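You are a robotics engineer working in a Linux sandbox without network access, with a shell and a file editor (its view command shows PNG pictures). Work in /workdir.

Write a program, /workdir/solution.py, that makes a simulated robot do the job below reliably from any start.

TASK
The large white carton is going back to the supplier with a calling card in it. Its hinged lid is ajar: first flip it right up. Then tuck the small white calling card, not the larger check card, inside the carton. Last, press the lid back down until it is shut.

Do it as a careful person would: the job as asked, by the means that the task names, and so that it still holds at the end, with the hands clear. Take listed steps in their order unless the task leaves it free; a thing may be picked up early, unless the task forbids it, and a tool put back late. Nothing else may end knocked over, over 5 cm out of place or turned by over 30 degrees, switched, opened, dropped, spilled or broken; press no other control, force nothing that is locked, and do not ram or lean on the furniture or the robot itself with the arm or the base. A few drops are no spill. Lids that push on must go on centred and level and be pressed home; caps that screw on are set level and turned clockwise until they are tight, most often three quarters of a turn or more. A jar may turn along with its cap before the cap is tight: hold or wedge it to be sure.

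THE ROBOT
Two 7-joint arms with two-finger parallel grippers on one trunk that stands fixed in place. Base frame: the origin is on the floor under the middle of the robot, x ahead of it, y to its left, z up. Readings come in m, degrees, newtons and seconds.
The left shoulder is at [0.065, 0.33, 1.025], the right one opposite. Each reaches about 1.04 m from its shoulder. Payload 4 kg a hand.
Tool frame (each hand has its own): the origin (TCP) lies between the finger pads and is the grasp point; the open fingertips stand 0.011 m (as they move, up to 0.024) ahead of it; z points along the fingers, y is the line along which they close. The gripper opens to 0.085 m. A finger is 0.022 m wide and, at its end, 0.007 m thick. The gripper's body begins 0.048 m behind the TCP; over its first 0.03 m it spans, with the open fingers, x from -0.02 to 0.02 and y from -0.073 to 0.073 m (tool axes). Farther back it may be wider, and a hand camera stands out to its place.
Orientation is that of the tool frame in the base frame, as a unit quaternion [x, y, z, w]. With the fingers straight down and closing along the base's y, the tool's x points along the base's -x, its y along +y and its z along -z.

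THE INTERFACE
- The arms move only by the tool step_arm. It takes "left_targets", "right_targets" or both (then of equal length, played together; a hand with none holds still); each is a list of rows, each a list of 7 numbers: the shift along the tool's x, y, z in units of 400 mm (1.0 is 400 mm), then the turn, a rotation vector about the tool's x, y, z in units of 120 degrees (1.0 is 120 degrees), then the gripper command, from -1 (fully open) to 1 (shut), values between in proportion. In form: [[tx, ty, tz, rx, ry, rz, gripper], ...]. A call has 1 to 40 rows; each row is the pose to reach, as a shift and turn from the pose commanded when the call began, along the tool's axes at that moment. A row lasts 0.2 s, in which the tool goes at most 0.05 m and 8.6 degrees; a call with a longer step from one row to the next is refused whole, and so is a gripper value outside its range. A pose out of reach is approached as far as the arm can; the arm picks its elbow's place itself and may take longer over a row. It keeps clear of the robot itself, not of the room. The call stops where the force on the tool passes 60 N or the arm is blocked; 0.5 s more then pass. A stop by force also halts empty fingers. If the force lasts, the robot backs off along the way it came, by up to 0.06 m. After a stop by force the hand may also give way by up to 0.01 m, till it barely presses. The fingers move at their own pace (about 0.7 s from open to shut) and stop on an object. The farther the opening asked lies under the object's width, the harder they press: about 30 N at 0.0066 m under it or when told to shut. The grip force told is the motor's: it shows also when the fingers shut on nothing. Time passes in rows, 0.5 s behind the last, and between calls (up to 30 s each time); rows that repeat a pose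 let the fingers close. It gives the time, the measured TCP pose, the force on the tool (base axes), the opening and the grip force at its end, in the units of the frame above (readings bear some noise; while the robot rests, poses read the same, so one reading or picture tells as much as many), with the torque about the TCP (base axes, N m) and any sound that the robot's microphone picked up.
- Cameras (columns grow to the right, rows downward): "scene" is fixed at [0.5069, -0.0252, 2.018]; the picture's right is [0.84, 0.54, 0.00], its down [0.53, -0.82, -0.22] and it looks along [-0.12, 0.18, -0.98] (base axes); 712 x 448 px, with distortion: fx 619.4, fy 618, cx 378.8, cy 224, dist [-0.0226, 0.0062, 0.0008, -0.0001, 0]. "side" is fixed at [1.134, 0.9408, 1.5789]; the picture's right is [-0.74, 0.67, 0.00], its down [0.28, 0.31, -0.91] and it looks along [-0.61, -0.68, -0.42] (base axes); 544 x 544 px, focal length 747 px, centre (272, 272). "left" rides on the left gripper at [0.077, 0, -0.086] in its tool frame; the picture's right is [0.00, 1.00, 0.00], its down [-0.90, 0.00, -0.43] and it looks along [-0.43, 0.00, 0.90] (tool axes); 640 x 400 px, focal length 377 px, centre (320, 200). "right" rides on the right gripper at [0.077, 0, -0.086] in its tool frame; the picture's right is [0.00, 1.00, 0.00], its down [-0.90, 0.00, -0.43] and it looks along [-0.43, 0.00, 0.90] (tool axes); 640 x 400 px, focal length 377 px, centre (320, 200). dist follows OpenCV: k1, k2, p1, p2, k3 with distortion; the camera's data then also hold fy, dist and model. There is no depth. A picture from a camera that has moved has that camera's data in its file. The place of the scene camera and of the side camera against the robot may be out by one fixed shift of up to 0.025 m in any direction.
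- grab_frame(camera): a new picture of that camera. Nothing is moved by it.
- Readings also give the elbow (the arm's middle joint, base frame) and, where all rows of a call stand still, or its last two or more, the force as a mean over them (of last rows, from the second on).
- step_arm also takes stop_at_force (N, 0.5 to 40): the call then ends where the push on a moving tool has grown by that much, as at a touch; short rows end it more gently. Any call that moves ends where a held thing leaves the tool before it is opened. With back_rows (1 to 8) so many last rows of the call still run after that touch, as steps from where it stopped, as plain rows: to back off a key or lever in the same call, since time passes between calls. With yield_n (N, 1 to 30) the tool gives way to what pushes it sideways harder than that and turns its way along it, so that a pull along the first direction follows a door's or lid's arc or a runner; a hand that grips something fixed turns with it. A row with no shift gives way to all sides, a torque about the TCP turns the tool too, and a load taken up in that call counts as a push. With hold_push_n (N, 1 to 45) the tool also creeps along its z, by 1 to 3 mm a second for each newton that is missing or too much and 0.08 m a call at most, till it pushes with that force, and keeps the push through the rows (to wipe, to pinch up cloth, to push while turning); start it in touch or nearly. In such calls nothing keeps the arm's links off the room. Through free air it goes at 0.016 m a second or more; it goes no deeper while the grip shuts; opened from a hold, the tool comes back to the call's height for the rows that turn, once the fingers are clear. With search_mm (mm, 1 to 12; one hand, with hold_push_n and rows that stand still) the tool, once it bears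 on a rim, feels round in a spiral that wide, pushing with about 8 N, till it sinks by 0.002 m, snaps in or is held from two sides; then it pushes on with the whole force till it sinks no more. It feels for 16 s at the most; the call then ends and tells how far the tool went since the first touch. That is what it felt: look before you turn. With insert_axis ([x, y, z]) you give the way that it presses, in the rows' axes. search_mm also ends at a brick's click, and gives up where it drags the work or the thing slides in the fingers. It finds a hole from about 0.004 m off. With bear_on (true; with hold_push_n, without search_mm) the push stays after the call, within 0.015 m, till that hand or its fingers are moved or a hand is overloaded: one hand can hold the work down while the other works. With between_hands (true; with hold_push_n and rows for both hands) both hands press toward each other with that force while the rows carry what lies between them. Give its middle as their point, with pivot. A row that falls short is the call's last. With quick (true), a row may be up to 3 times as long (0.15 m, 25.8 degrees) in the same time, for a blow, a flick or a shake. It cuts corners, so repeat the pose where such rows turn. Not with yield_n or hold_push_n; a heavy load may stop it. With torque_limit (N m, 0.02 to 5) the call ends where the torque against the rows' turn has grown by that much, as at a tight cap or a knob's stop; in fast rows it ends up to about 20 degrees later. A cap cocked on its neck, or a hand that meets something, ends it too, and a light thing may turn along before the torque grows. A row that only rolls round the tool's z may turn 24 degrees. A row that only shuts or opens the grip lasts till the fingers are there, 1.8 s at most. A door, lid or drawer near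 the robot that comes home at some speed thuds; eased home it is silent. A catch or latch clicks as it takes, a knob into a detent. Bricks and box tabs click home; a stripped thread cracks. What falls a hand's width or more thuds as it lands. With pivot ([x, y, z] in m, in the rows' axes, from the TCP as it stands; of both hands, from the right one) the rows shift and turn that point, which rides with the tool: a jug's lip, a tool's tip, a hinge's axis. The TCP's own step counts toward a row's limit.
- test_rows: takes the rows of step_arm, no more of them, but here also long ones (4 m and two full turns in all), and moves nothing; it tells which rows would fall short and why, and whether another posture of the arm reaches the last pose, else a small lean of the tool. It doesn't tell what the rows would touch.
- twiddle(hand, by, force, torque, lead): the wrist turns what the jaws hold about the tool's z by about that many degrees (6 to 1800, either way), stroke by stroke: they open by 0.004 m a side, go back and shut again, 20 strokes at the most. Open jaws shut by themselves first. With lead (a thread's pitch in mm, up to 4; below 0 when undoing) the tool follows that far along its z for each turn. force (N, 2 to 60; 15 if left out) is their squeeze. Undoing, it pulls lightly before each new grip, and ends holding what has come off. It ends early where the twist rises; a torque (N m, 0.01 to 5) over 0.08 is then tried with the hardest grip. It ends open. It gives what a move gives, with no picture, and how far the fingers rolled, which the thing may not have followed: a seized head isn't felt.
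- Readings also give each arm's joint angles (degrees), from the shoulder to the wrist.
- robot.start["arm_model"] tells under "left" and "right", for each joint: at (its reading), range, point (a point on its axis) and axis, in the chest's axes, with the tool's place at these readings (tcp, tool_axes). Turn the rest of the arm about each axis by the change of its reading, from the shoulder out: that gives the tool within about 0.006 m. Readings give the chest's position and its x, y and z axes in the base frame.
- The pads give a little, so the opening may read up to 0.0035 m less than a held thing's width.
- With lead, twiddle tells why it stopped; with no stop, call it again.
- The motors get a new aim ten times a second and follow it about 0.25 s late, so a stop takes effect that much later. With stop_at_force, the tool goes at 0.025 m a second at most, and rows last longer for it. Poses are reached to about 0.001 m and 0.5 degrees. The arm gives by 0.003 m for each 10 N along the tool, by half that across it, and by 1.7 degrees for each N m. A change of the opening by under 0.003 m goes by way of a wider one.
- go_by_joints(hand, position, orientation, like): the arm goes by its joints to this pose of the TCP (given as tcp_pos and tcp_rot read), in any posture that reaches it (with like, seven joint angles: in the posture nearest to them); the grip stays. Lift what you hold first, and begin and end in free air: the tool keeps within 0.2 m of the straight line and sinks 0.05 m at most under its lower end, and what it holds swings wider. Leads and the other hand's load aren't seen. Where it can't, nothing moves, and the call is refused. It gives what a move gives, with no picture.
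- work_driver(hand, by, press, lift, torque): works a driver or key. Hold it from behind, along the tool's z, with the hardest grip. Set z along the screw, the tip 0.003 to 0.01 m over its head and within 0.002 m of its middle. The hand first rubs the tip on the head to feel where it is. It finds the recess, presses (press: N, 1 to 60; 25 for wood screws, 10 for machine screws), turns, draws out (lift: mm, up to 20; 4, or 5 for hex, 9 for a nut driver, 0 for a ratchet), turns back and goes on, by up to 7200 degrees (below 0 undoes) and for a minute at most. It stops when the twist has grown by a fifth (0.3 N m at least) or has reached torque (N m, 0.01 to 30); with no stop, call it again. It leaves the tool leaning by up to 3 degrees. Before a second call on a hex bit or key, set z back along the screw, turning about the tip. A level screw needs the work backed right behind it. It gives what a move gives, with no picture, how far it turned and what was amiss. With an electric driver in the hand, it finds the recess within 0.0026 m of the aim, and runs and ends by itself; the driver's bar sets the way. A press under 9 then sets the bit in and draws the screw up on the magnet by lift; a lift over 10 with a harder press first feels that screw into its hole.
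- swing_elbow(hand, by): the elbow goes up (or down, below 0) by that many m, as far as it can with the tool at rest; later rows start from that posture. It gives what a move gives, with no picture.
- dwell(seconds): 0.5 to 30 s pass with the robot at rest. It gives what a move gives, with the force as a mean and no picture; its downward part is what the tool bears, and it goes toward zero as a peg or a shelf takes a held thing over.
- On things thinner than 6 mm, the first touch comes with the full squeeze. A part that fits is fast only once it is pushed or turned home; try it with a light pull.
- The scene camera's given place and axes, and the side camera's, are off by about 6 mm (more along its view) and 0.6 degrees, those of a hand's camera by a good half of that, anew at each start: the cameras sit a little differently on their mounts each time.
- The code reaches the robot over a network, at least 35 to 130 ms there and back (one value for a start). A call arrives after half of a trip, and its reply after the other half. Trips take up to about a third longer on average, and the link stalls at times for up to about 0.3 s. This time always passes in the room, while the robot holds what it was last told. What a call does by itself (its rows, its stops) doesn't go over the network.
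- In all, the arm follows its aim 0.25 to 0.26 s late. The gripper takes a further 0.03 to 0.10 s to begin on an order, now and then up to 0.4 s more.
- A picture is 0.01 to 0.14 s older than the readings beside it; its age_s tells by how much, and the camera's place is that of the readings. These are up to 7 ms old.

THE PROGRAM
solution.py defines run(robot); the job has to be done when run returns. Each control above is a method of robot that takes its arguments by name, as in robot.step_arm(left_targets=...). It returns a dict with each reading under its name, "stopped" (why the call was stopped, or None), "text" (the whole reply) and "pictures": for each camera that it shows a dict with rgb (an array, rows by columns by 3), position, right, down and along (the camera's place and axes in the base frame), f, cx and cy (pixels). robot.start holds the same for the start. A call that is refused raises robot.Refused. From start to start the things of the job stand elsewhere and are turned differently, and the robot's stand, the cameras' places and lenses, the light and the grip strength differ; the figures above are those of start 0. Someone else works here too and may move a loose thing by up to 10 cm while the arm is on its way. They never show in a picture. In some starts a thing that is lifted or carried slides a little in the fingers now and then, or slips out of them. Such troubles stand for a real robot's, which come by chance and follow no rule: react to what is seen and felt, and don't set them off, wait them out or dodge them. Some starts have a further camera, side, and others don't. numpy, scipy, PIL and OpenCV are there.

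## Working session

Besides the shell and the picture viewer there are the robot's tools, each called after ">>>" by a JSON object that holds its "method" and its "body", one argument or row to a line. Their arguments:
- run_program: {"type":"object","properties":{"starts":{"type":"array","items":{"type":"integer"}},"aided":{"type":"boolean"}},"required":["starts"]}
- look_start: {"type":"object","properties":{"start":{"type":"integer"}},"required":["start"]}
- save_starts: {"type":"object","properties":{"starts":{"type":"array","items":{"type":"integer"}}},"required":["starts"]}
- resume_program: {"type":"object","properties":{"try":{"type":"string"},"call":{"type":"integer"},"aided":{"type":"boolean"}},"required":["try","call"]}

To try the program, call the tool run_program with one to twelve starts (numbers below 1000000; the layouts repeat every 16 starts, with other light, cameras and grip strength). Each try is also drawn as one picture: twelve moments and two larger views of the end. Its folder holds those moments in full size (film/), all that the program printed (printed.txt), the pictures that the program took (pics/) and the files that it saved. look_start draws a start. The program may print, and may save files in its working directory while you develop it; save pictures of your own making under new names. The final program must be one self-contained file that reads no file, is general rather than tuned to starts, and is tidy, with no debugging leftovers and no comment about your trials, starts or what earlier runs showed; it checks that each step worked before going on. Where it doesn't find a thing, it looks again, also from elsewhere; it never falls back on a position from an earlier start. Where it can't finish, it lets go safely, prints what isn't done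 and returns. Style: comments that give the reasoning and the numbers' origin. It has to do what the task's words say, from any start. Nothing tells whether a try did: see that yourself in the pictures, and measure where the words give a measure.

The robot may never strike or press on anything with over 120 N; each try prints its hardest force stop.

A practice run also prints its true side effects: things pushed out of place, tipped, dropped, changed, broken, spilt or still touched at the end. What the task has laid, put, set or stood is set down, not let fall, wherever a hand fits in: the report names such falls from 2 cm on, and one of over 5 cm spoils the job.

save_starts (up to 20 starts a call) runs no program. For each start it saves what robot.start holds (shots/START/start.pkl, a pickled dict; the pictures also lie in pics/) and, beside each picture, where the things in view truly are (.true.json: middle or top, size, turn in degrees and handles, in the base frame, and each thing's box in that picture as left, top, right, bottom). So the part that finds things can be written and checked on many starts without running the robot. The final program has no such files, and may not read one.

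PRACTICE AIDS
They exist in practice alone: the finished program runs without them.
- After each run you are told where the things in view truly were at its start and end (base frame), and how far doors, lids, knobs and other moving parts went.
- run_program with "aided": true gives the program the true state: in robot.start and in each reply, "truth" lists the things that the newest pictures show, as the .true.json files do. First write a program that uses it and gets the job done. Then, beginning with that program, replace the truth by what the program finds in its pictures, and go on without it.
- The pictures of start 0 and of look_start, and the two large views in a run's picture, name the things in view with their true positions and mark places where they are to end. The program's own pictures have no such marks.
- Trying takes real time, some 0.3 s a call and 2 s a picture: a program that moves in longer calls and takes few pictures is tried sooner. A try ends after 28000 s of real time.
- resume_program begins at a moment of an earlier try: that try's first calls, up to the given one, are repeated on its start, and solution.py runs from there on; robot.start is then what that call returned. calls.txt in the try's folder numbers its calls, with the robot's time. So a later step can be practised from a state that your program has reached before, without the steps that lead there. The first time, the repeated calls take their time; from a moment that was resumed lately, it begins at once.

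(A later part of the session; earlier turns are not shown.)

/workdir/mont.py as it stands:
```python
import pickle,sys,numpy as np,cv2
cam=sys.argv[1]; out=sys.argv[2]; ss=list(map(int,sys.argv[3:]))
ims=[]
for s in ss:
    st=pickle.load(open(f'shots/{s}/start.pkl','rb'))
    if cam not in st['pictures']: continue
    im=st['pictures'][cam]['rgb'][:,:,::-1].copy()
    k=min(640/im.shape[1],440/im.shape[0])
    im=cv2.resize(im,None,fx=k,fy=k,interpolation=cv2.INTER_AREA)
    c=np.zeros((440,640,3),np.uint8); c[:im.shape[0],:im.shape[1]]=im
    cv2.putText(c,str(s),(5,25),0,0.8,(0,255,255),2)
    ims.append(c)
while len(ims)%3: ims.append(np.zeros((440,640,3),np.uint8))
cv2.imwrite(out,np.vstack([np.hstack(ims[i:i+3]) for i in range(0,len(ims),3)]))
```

View /workdir/v/m1.png

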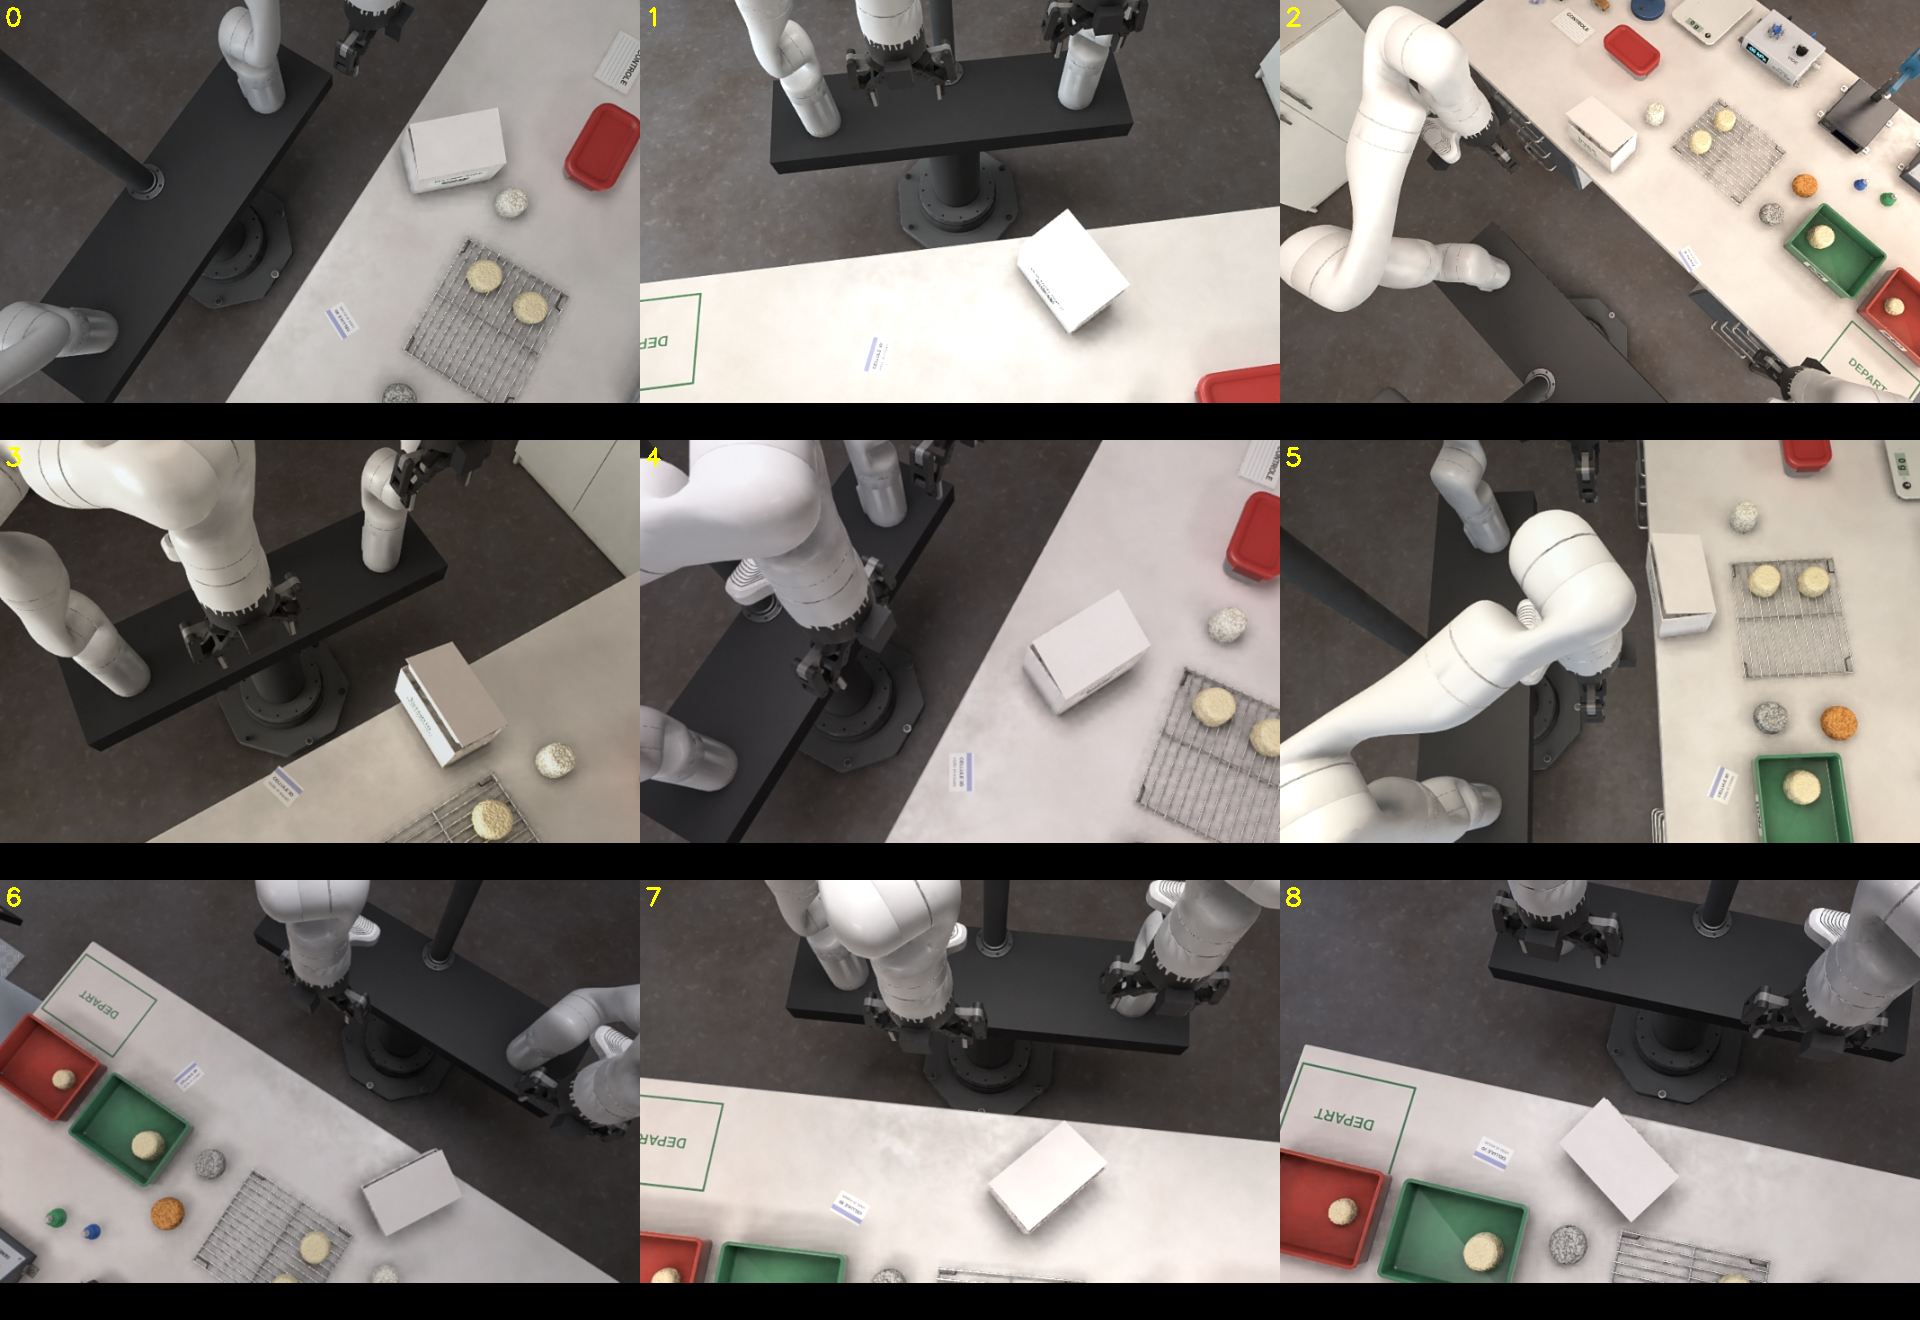

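View /workdir/v/m2.png

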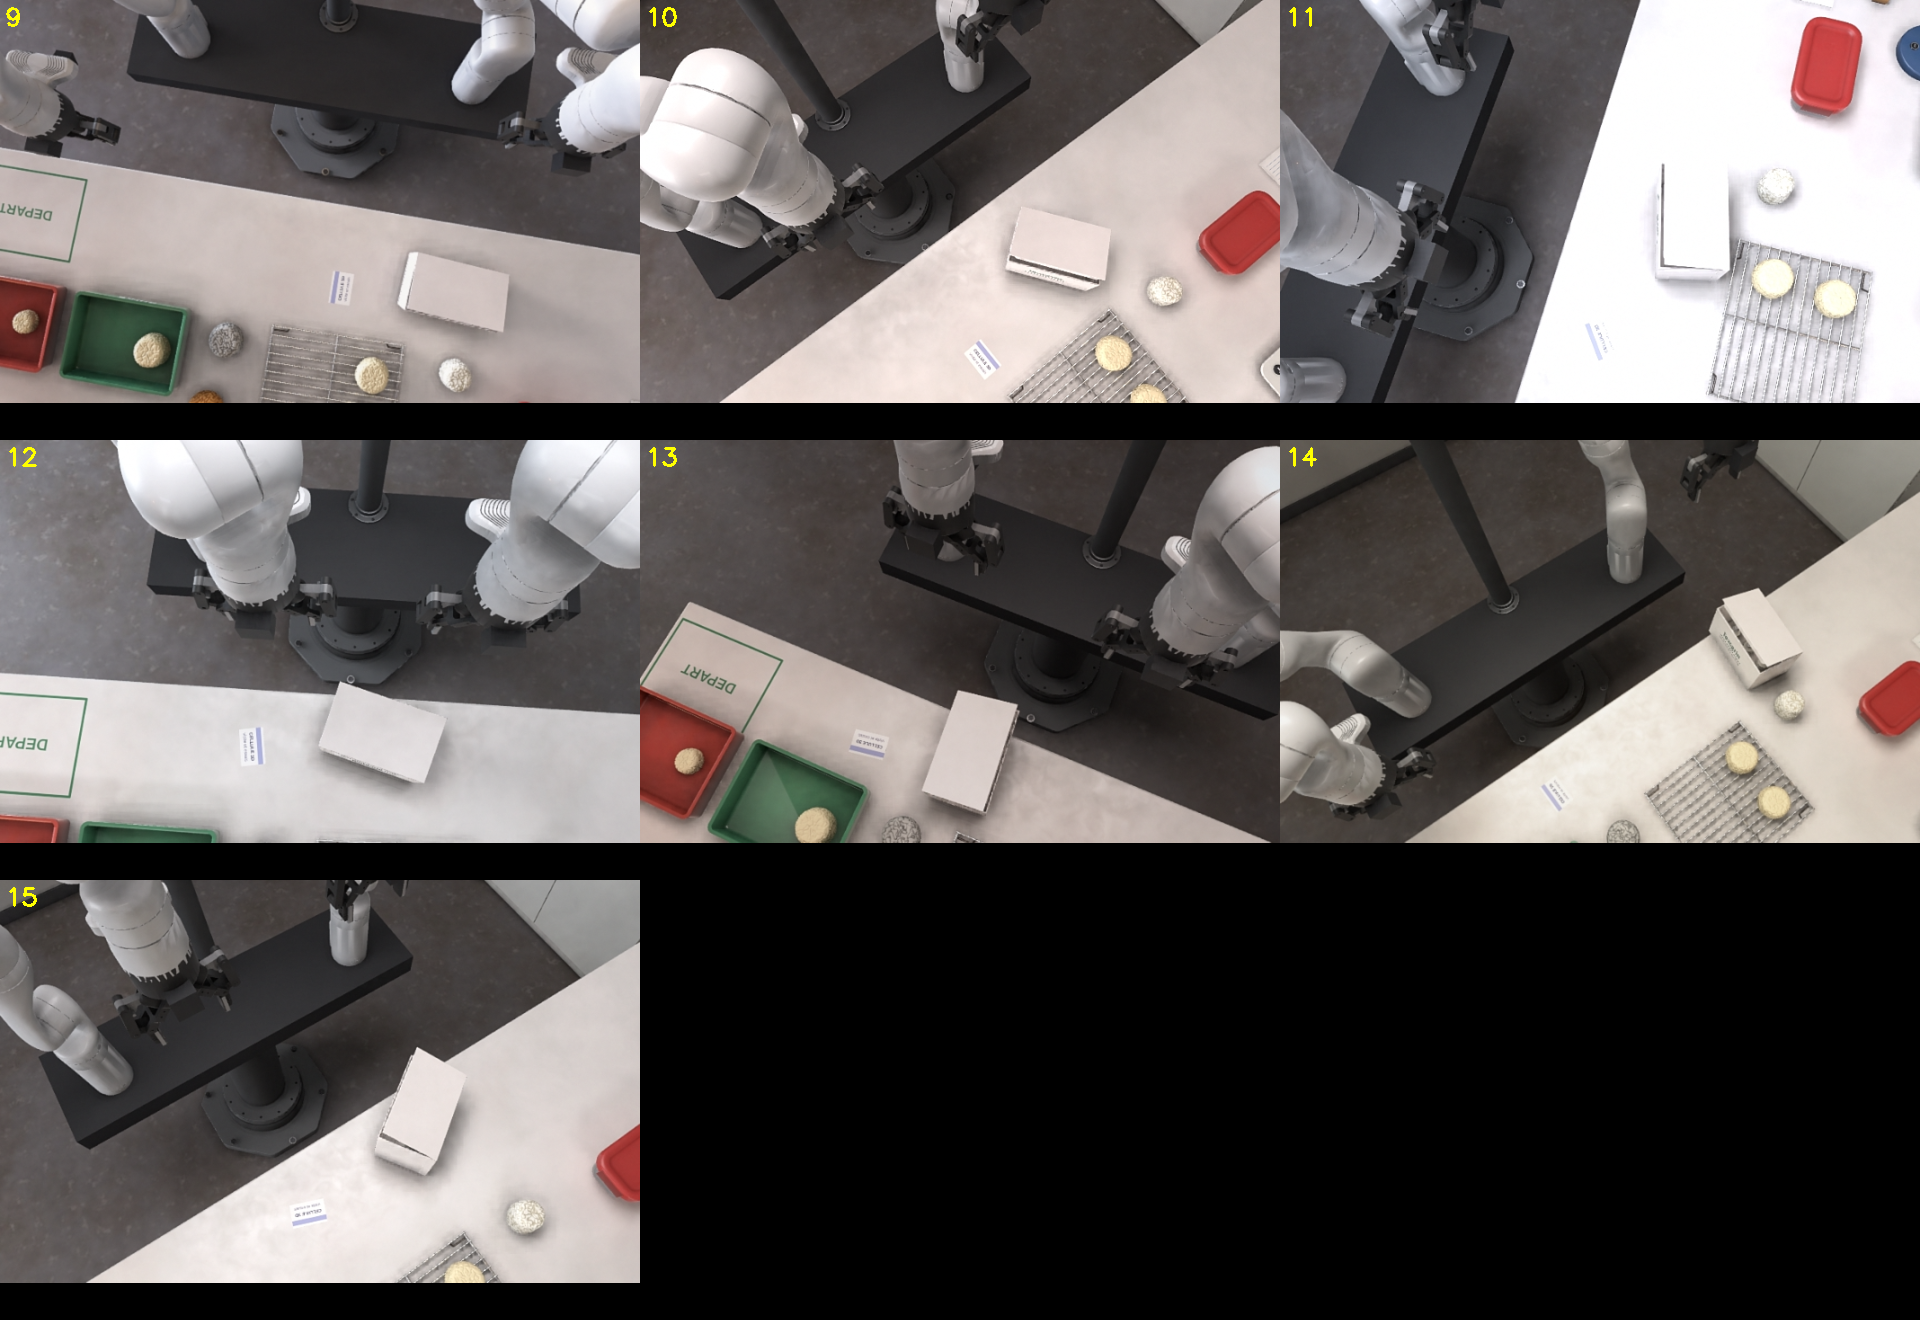

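```bash
cd /workdir; python3 mont.py left v/m1.png 0 1 2 3 4 5 6 7 8 9 10 11;python3 mont.py side v/m2.png 0 3 6 7 9 10 11 14 13
```

```text
(no output)
```

View /workdir/v/m1.png

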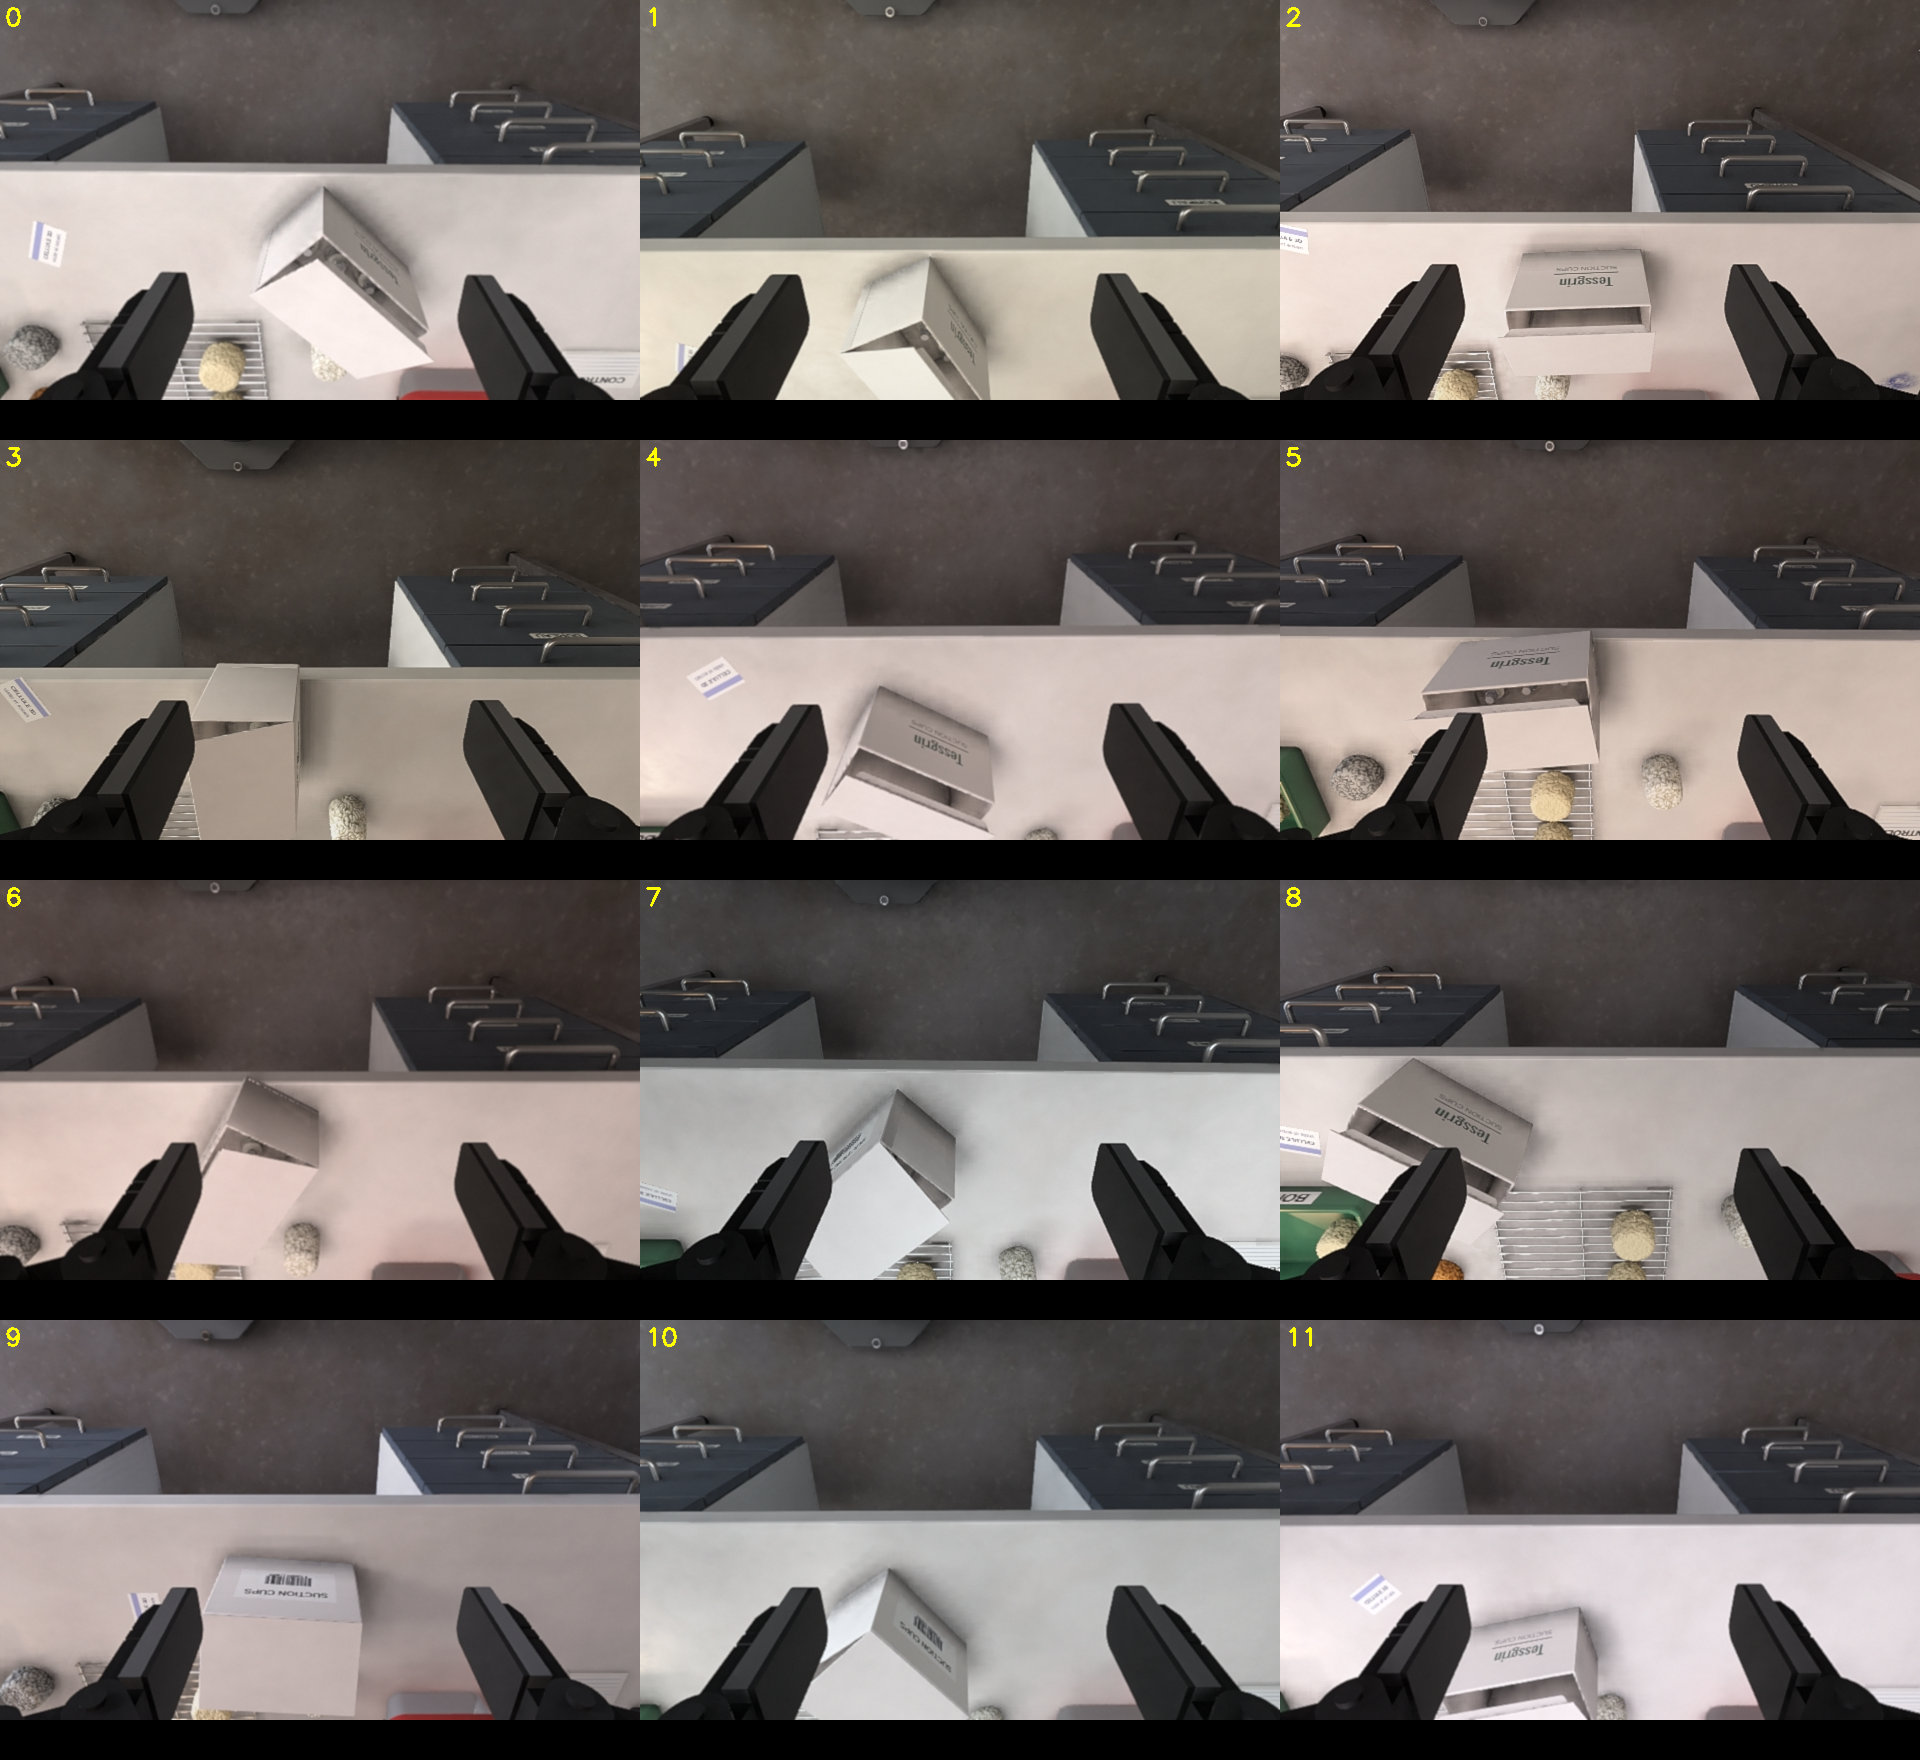

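View /workdir/v/m2.png

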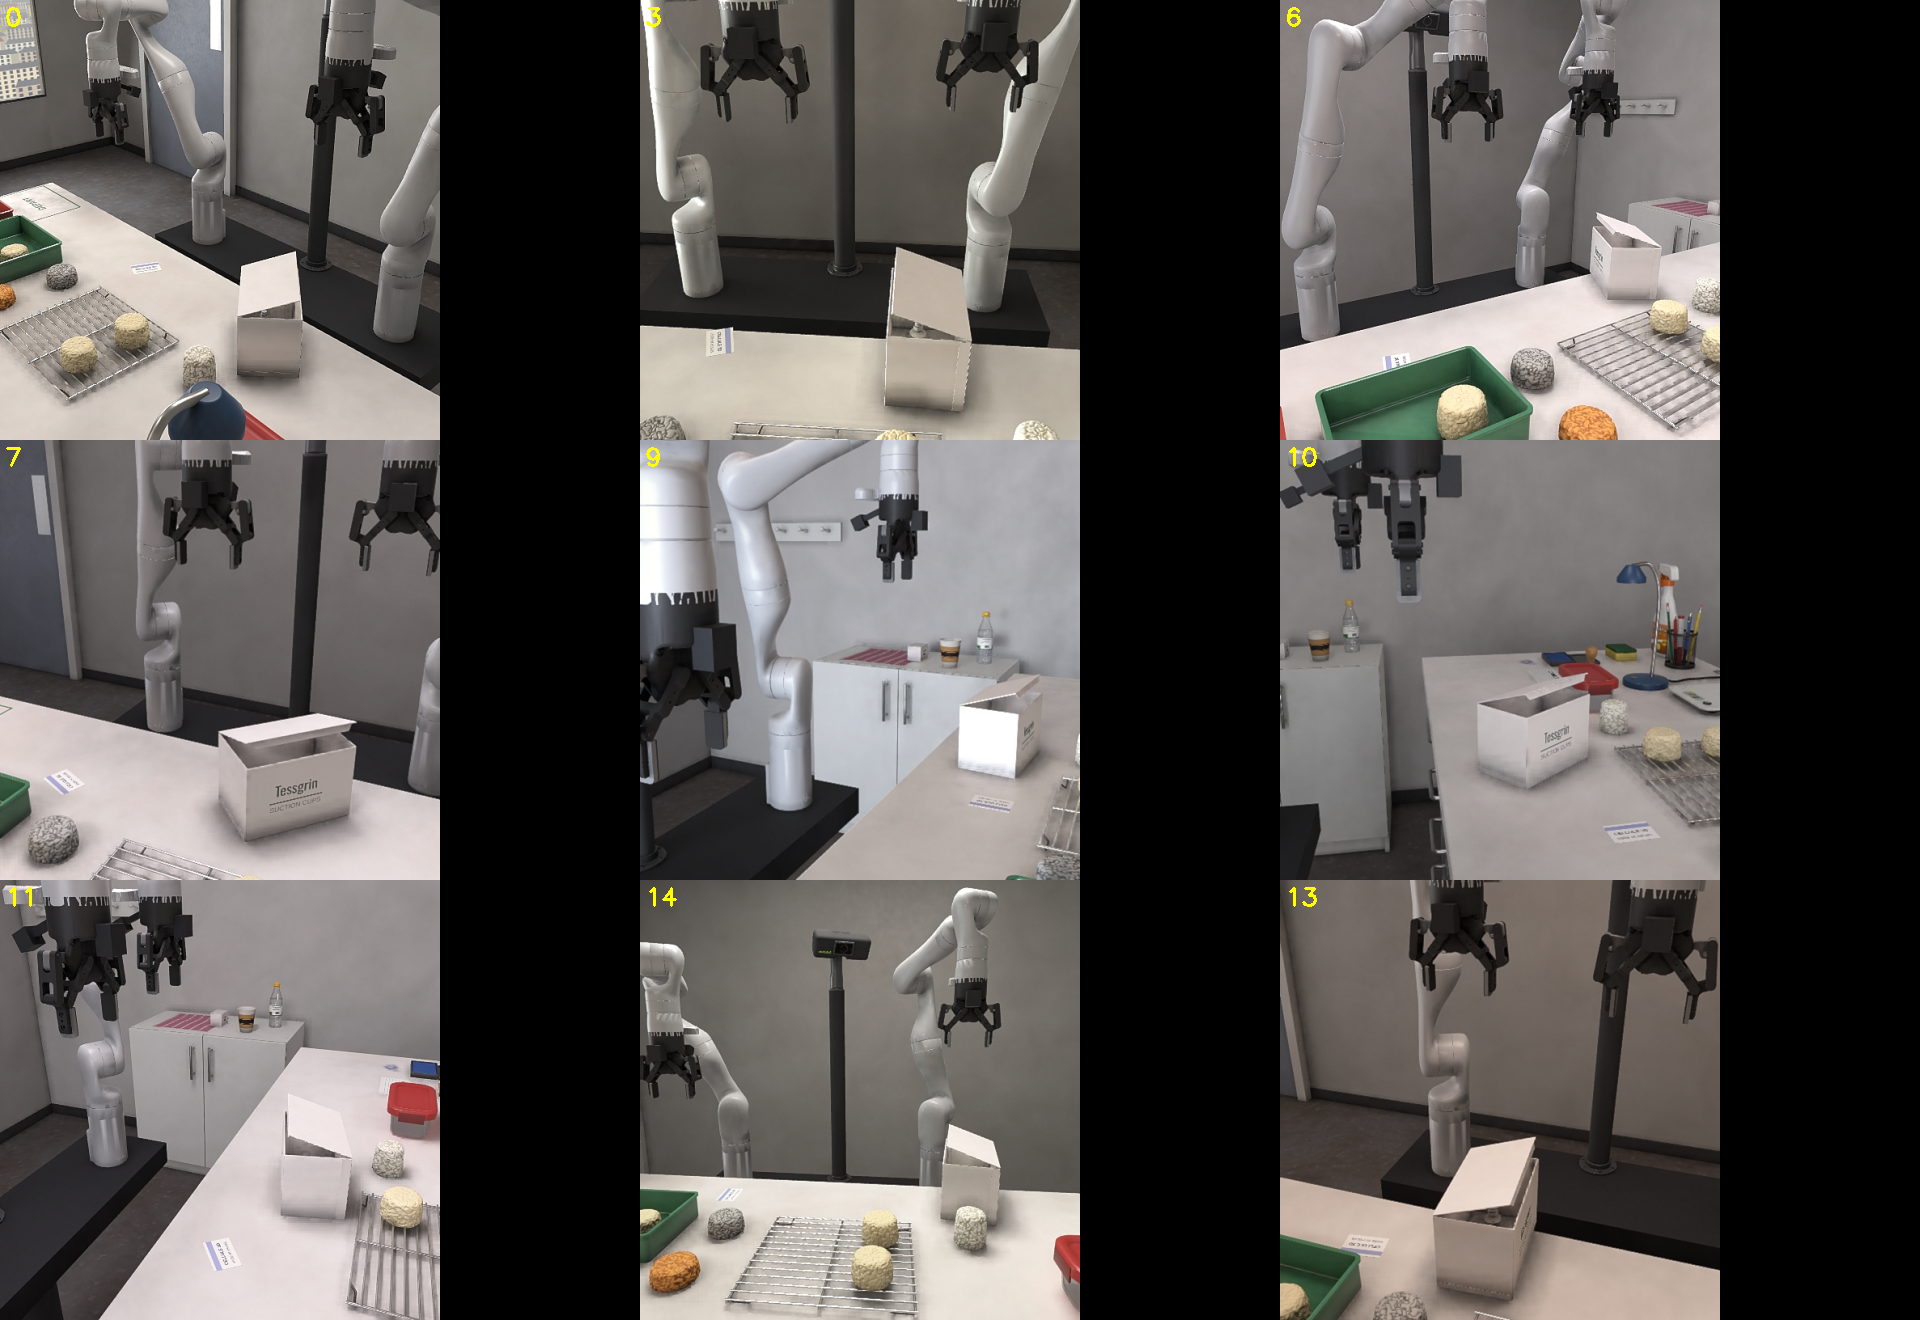

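```bash
cd /workdir; cat > zoom.py <<'E'
import pickle,json,sys,numpy as np,cv2
ims=[]
for s,cam in [(7,'side'),(13,'side'),(0,'side'),(10,'side'),(3,'side'),(8,'left'),(5,'left'),(0,'left')]:
    st=pickle.load(open(f'shots/{s}/start.pkl','rb'))
    im=st['pictures'][cam]['rgb'][:,:,::-1]
    bs=[t['box'] for t in json.load(open(f'shots/{s}/pics/000_{cam}.true.json'))['things'] if 'carton' in t['name'] and 'box' in t]
    bs=np.array(bs); x0,y0=bs[:,:2].min(0); x1,y1=bs[:,2:].max(0)
    cx,cy=(x0+x1)/2,(y0+y1)/2; r=max(x1-x0,y1-y0)/2+10
    k=480/(2*r)
    M=np.array([[k,0,240-k*cx],[0,k,240-k*cy]])
    ims.append(cv2.warpAffine(im,M,(480,480),flags=cv2.INTER_CUBIC))
cv2.imwrite('v/m1.png',np.vstack([np.hstack(ims[:4]),np.hstack(ims[4:])]))
E
python3 zoom.py
```

```text
(no output)
```

View /workdir/v/m1.png

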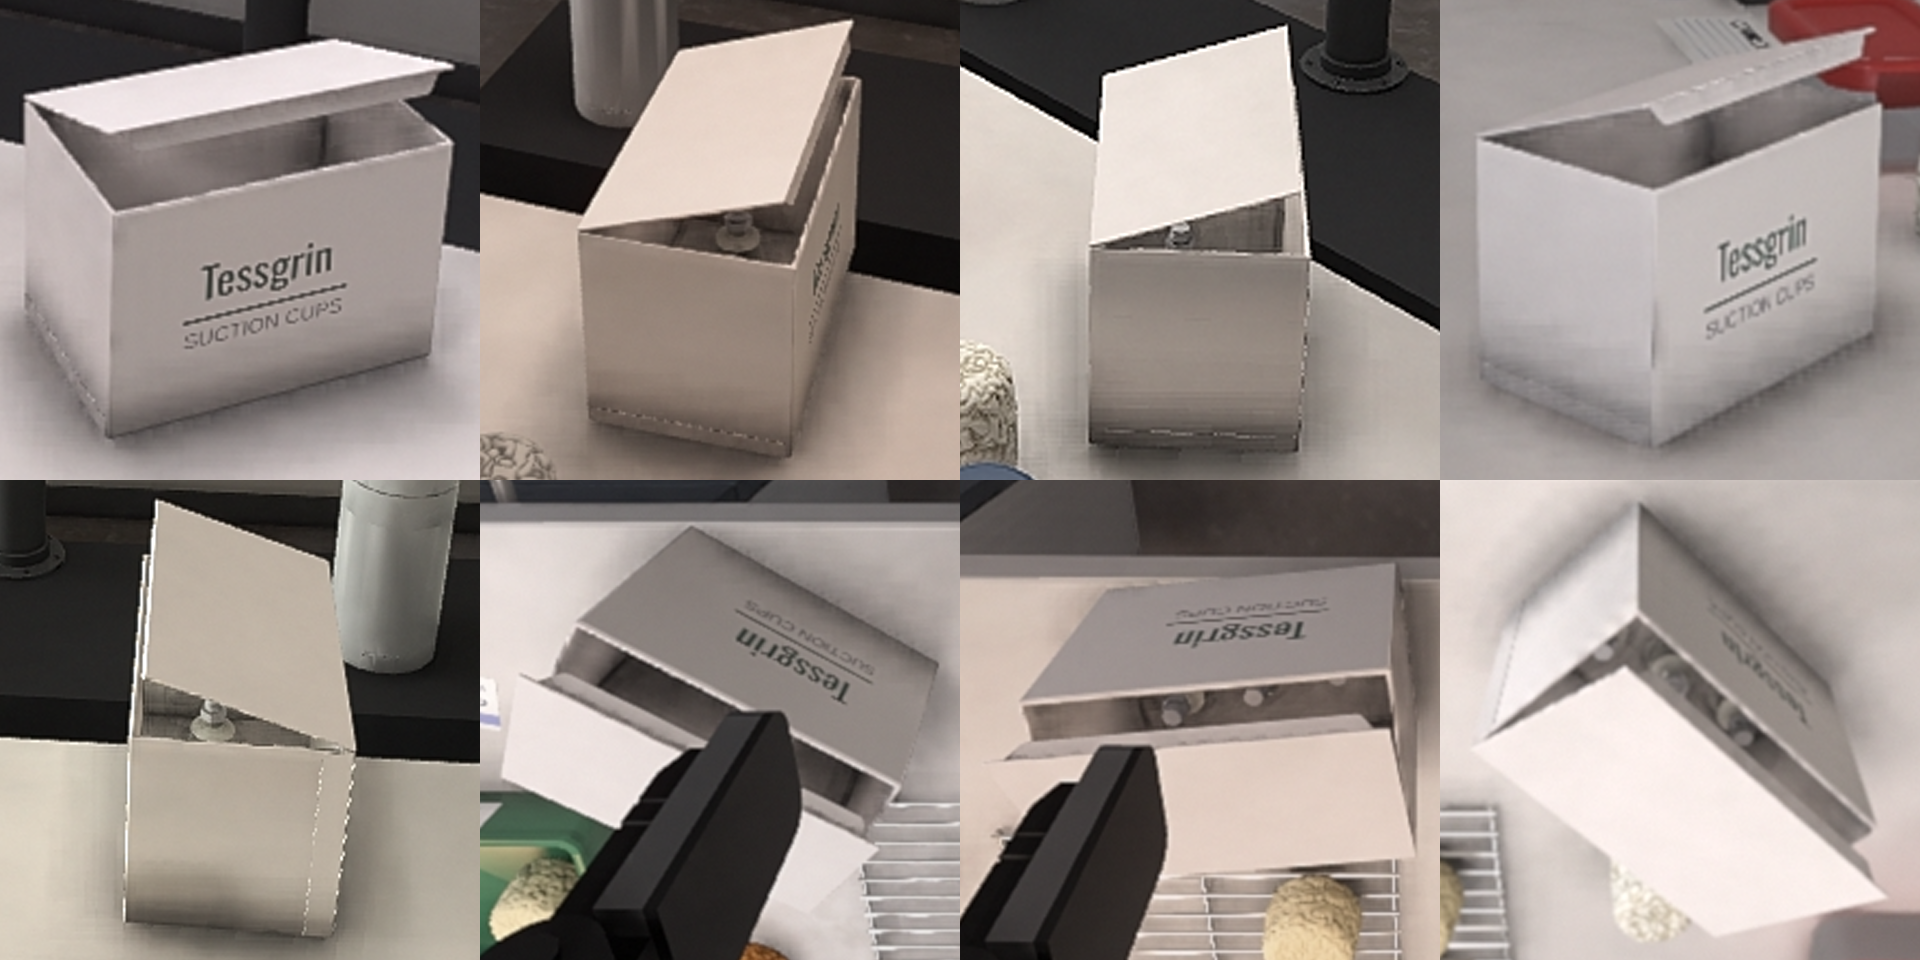

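```bash
cd /workdir; mkdir -p dev; cat > dev/lib0.py <<'E'
import numpy as np, cv2, math, pickle
from scipy.spatial.transform import Rotation as Rot
np.set_printoptions(precision=4, suppress=True, linewidth=160)
def unit(v):
    v=np.asarray(v,float); return v/np.linalg.norm(v)
def frame(z,y):
    z=unit(z); y=np.asarray(y,float); y=unit(y-z*(y@z)); return np.column_stack([np.cross(y,z),y,z])
def frame_x(z,x):
    z=unit(z); x=np.asarray(x,float); x=unit(x-z*(x@z)); return np.column_stack([x,np.cross(z,x),z])
def rv(v): return Rot.from_rotvec(v).as_matrix()
UP=np.array([0,0,1.]); 
class Bot:
    def __init__(s,robot):
        s.r=robot; s.last=robot.start
        s.g={h:1-2*min(0.085,robot.start[h+'_grip_width'])/0.085 for h in('left','right')}
        s.truth={}; s.take(robot.start)
    def take(s,o):
        if 'left_tcp_pos' in o: s.last=o
        t=o.get('truth')
        if t:
            if isinstance(t,dict): t=t.get('things',t)
            for k in t:
                s.truth[k['name']+('_top' if 'top' in k else '')]=k
        return o
    def pose(s,h): return np.array(s.last[h+'_tcp_pos']),Rot.from_quat(s.last[h+'_tcp_rot']).as_matrix()
    def rows(s,h,way,step=0.04,turn=7.5,g=None,hold=0):
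        p0,R0=s.pose(h); p,R=p0,R0; out=[]
        if g is None: g=s.g[h]
        for q,Q in way:
            if Q is None: Q=R
            q=np.asarray(q,float)
            w=Rot.from_matrix(R.T@Q).as_rotvec()
            n=max(1,math.ceil(np.linalg.norm(q-p)/step),math.ceil(np.degrees(np.linalg.norm(w))/turn))
            for i in range(1,n+1):
                pi=p+(q-p)*i/n; Ri=R@rv(w*i/n)
                out.append([*(R0.T@(pi-p0)/0.4),*(Rot.from_matrix(R0.T@Ri).as_rotvec()/np.radians(120)),g])
            p,R=q,Q
        out+= [out[-1]]*hold
        return [[float(x) for x in r] for r in out]
    def path(s,h,way,step=0.04,turn=7.5,w=None,hold=0,say=True,**kw):
        if w is not None: s.g[h]=1-2*w/0.085
        o=s.take(s.r.step_arm(**{h+'_targets':s.rows(h,way,step,turn,hold=hold)},**kw))
        if say: s.say(h,o)
        return o
    def say(s,h,o):
        extra=[l for l in o['text'].split('\n') if not l.startswith(('left_','right_','chest','time','truth'))]
        print(h,'t',o['time'],'p',o[h+'_tcp_pos'],'F',o[h+'_ft_force'],'T',o[h+'_ft_torque'],'w',o[h+'_grip_width'],o[h+'_gripper_force'],'stop',o['stopped'],[e[:200] for e in extra])
    def move(s,h,p,R=None,**kw): return s.path(h,[(p,R)],**kw)
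    def grip(s,h,w,n=3,**kw):
        s.g[h]=1-2*w/0.085
        o=s.take(s.r.step_arm(**{h+'_targets':[[0,0,0,0,0,0,s.g[h]]]*n},**kw)); s.say(h,o); return o
    def joints(s,h,p,R,like=None):
        kw={} if like is None else {'like':[float(x) for x in like]}
        o=s.take(s.r.go_by_joints(hand=h,position=[float(x) for x in p],orientation=[float(x) for x in Rot.from_matrix(R).as_quat()],**kw)); s.say(h,o); print('  q',o[h+'_joint angles']); return o
    def pic(s,cam):
        o=s.take(s.r.grab_frame(camera=cam)); return o['pictures'][cam]
    def show(s,*names):
        for n in names: print('   ',n,{k:v for k,v in s.truth.get(n,{}).items() if k in('centre','yaw','tilt','now','size','foot_top_z')})
def look_pose(eye,target,up=UP):
    """tool pose putting hand camera at eye looking at target; tool x roughly along up"""
    a=unit(np.asarray(target)-eye); r=unit(np.cross(a,up)); d=np.cross(a,r)
    C=np.column_stack([r,d,a]); T=np.array([[0,1,0],[-0.902,0,-0.431],[-0.431,0,0.902]]).T
    R=Rot.from_matrix(C@T.T).as_matrix(); return np.asarray(eye)-R@np.array([0.077,0,-0.086]),R
E
cat > dev/e1.py <<'E'
def run(robot):
    b=Bot(robot)
    print(type(robot.start['truth']))
    c=b.truth['calling card']; p=np.array(c['centre']); yaw=np.radians(c['yaw'])
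    ax=np.array([np.cos(yaw),np.sin(yaw),0]); sy=np.cross(UP,ax)
    if sy[1]<0: sy=-sy
    R=frame(-UP,sy)
    b.move('right',p+[0,0,0.10],R,w=0.056)
    print(list(b.last['pictures']))
    # left hand watches
    q,Q=look_pose(p+[0.0,0.2,0.1],p+[0,0,0.01])
    b.move('right',p+[0,0,0.035],R)
    b.move('right',p+[0,0,0.0],R,stop_at_force=3,step=0.002)
    b.pic('right')
    b.grip('right',0.056,n=4,hold_push_n=4)
    b.grip('right',0.046,n=4,hold_push_n=4)
    b.grip('right',0.040,n=4,hold_push_n=4)
    b.pic('right');b.show('calling card')
    b.grip('right',0.035,n=4,hold_push_n=4)
    b.pic('right');b.show('calling card')
    b.grip('right',0.025,n=4,hold_push_n=4)
    b.pic('right');b.show('calling card')
    b.move('right',b.pose('right')[0]+[0,0,0.04],R,step=0.01)
    b.pic('right');b.pic('side');b.show('calling card')
E
cat dev/lib0.py dev/e1.py > solution.py
```

```text
(no output)
```

>>> {"method": "run_program", "body": {
  "starts": [7],
  "aided": true
}}

```text
start 7: the program crashed; ended at 4 s after 3 calls; force stops 0; side effects: none; picture: runs/002_start7/film.png
truly, at the start (base frame, m): large white carton lid middle [0.515, 0.134, 1.059], turned to 19.1 degrees (shut 0.0, open 150.0); calling card middle [0.596, -0.194, 0.93], turned -112.0 degrees; large white carton middle [0.516, 0.135, 0.985], turned 135.0 degrees
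truly, at the end (base frame, m): large white carton lid middle [0.515, 0.134, 1.059], turned to 19.1 degrees (shut 0.0, open 150.0); calling card middle [0.596, -0.194, 0.93], turned -112.0 degrees; ash grey dummy cheese middle [0.72, -0.106, 0.947], turned -90.0 degrees; round dummy cheese middle [0.76, -0.236, 0.954], turned -90.0 degrees; pass tray middle [0.75, -0.281, 0.955], turned -90.0 degrees; large white carton middle [0.516, 0.135, 0.985], turned 135.0 degrees; top right drawer middle [0.579, -0.395, 0.798], slid to 0.0 (shut 0.0, open 0.38); wire rack middle [0.785, 0.099, 0.936], turned -89.0 degrees; undersized dummy cheese middle [0.75, -0.481, 0.947], turned -90.0 degrees; round dummy cheese middle [0.735, 0.169, 0.963], turned -90.0 degrees; reject tray middle [0.75, -0.521, 0.955], turned -90.0 degrees
truly, parts that move: large white carton lid turns from 0 (shut) to 150 (open) degrees: 19.1 at the start, 19.1 to 19.1 on the way, 19.1 at the end; top right drawer slides from 0 (shut) to 380 (open) mm: 0 at the start, 0 to 0 on the way, 0 at the end
<class 'list'>
right t 3.5 p [0.5563, -0.1687, 1.0641] F [0.4, 0.1, 0.2] T [-0.02, 0.02, -0.01] w 0.0568 0.1 stop None ['right hand out of reach, approached as far as the arm can: row 9 (row 9: joint 6, 7 at its end (1 is at the shoulder); short by 0.024 m and 5.0 degrees)', "right joints allow a turn about the tool's z of: [360.0, 0.0]"]
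[]
right t 4.3 p [0.558, -0.1708, 1.0532] F [0.1, 0.3, 0.3] T [0.03, 0.04, 0.04] w 0.0568 0.1 stop None ['right hand out of reach, approached as far as the arm can: row 1 (row 1: joint 6, 7 at its end (1 is at the shoulder); short by 0.024 m and 3.0 degrees)', "right joints allow a turn about the tool's z of: [360.0, 0.0]"]
Traceback (most recent call last):
  File "solution.py", line 76, in run
    b.move('right',p+[0,0,0.0],R,stop_at_force=3,step=0.002)
    ~~~~~~^^^^^^^^^^^^^^^^^^^^^^^^^^^^^^^^^^^^^^^^^^^^^^^^^^
  File "solution.py", line 48, in move
    def move(s,h,p,R=None,**kw): return s.path(h,[(p,R)],**kw)
                                        ~~~~~~^^^^^^^^^^^^^^^^
  File "solution.py", line 42, in path
    o=s.take(s.r.step_arm(**{h+'_targets':s.rows(h,way,step,turn,hold=hold)},**kw))
             ~~~~~~~~~~~~^^^^^^^^^^^^^^^^^^^^^^^^^^^^^^^^^^^^^^^^^^^^^^^^^^^^^^^^^
Refused: the rows must be a list of 1 to 40 entries
```

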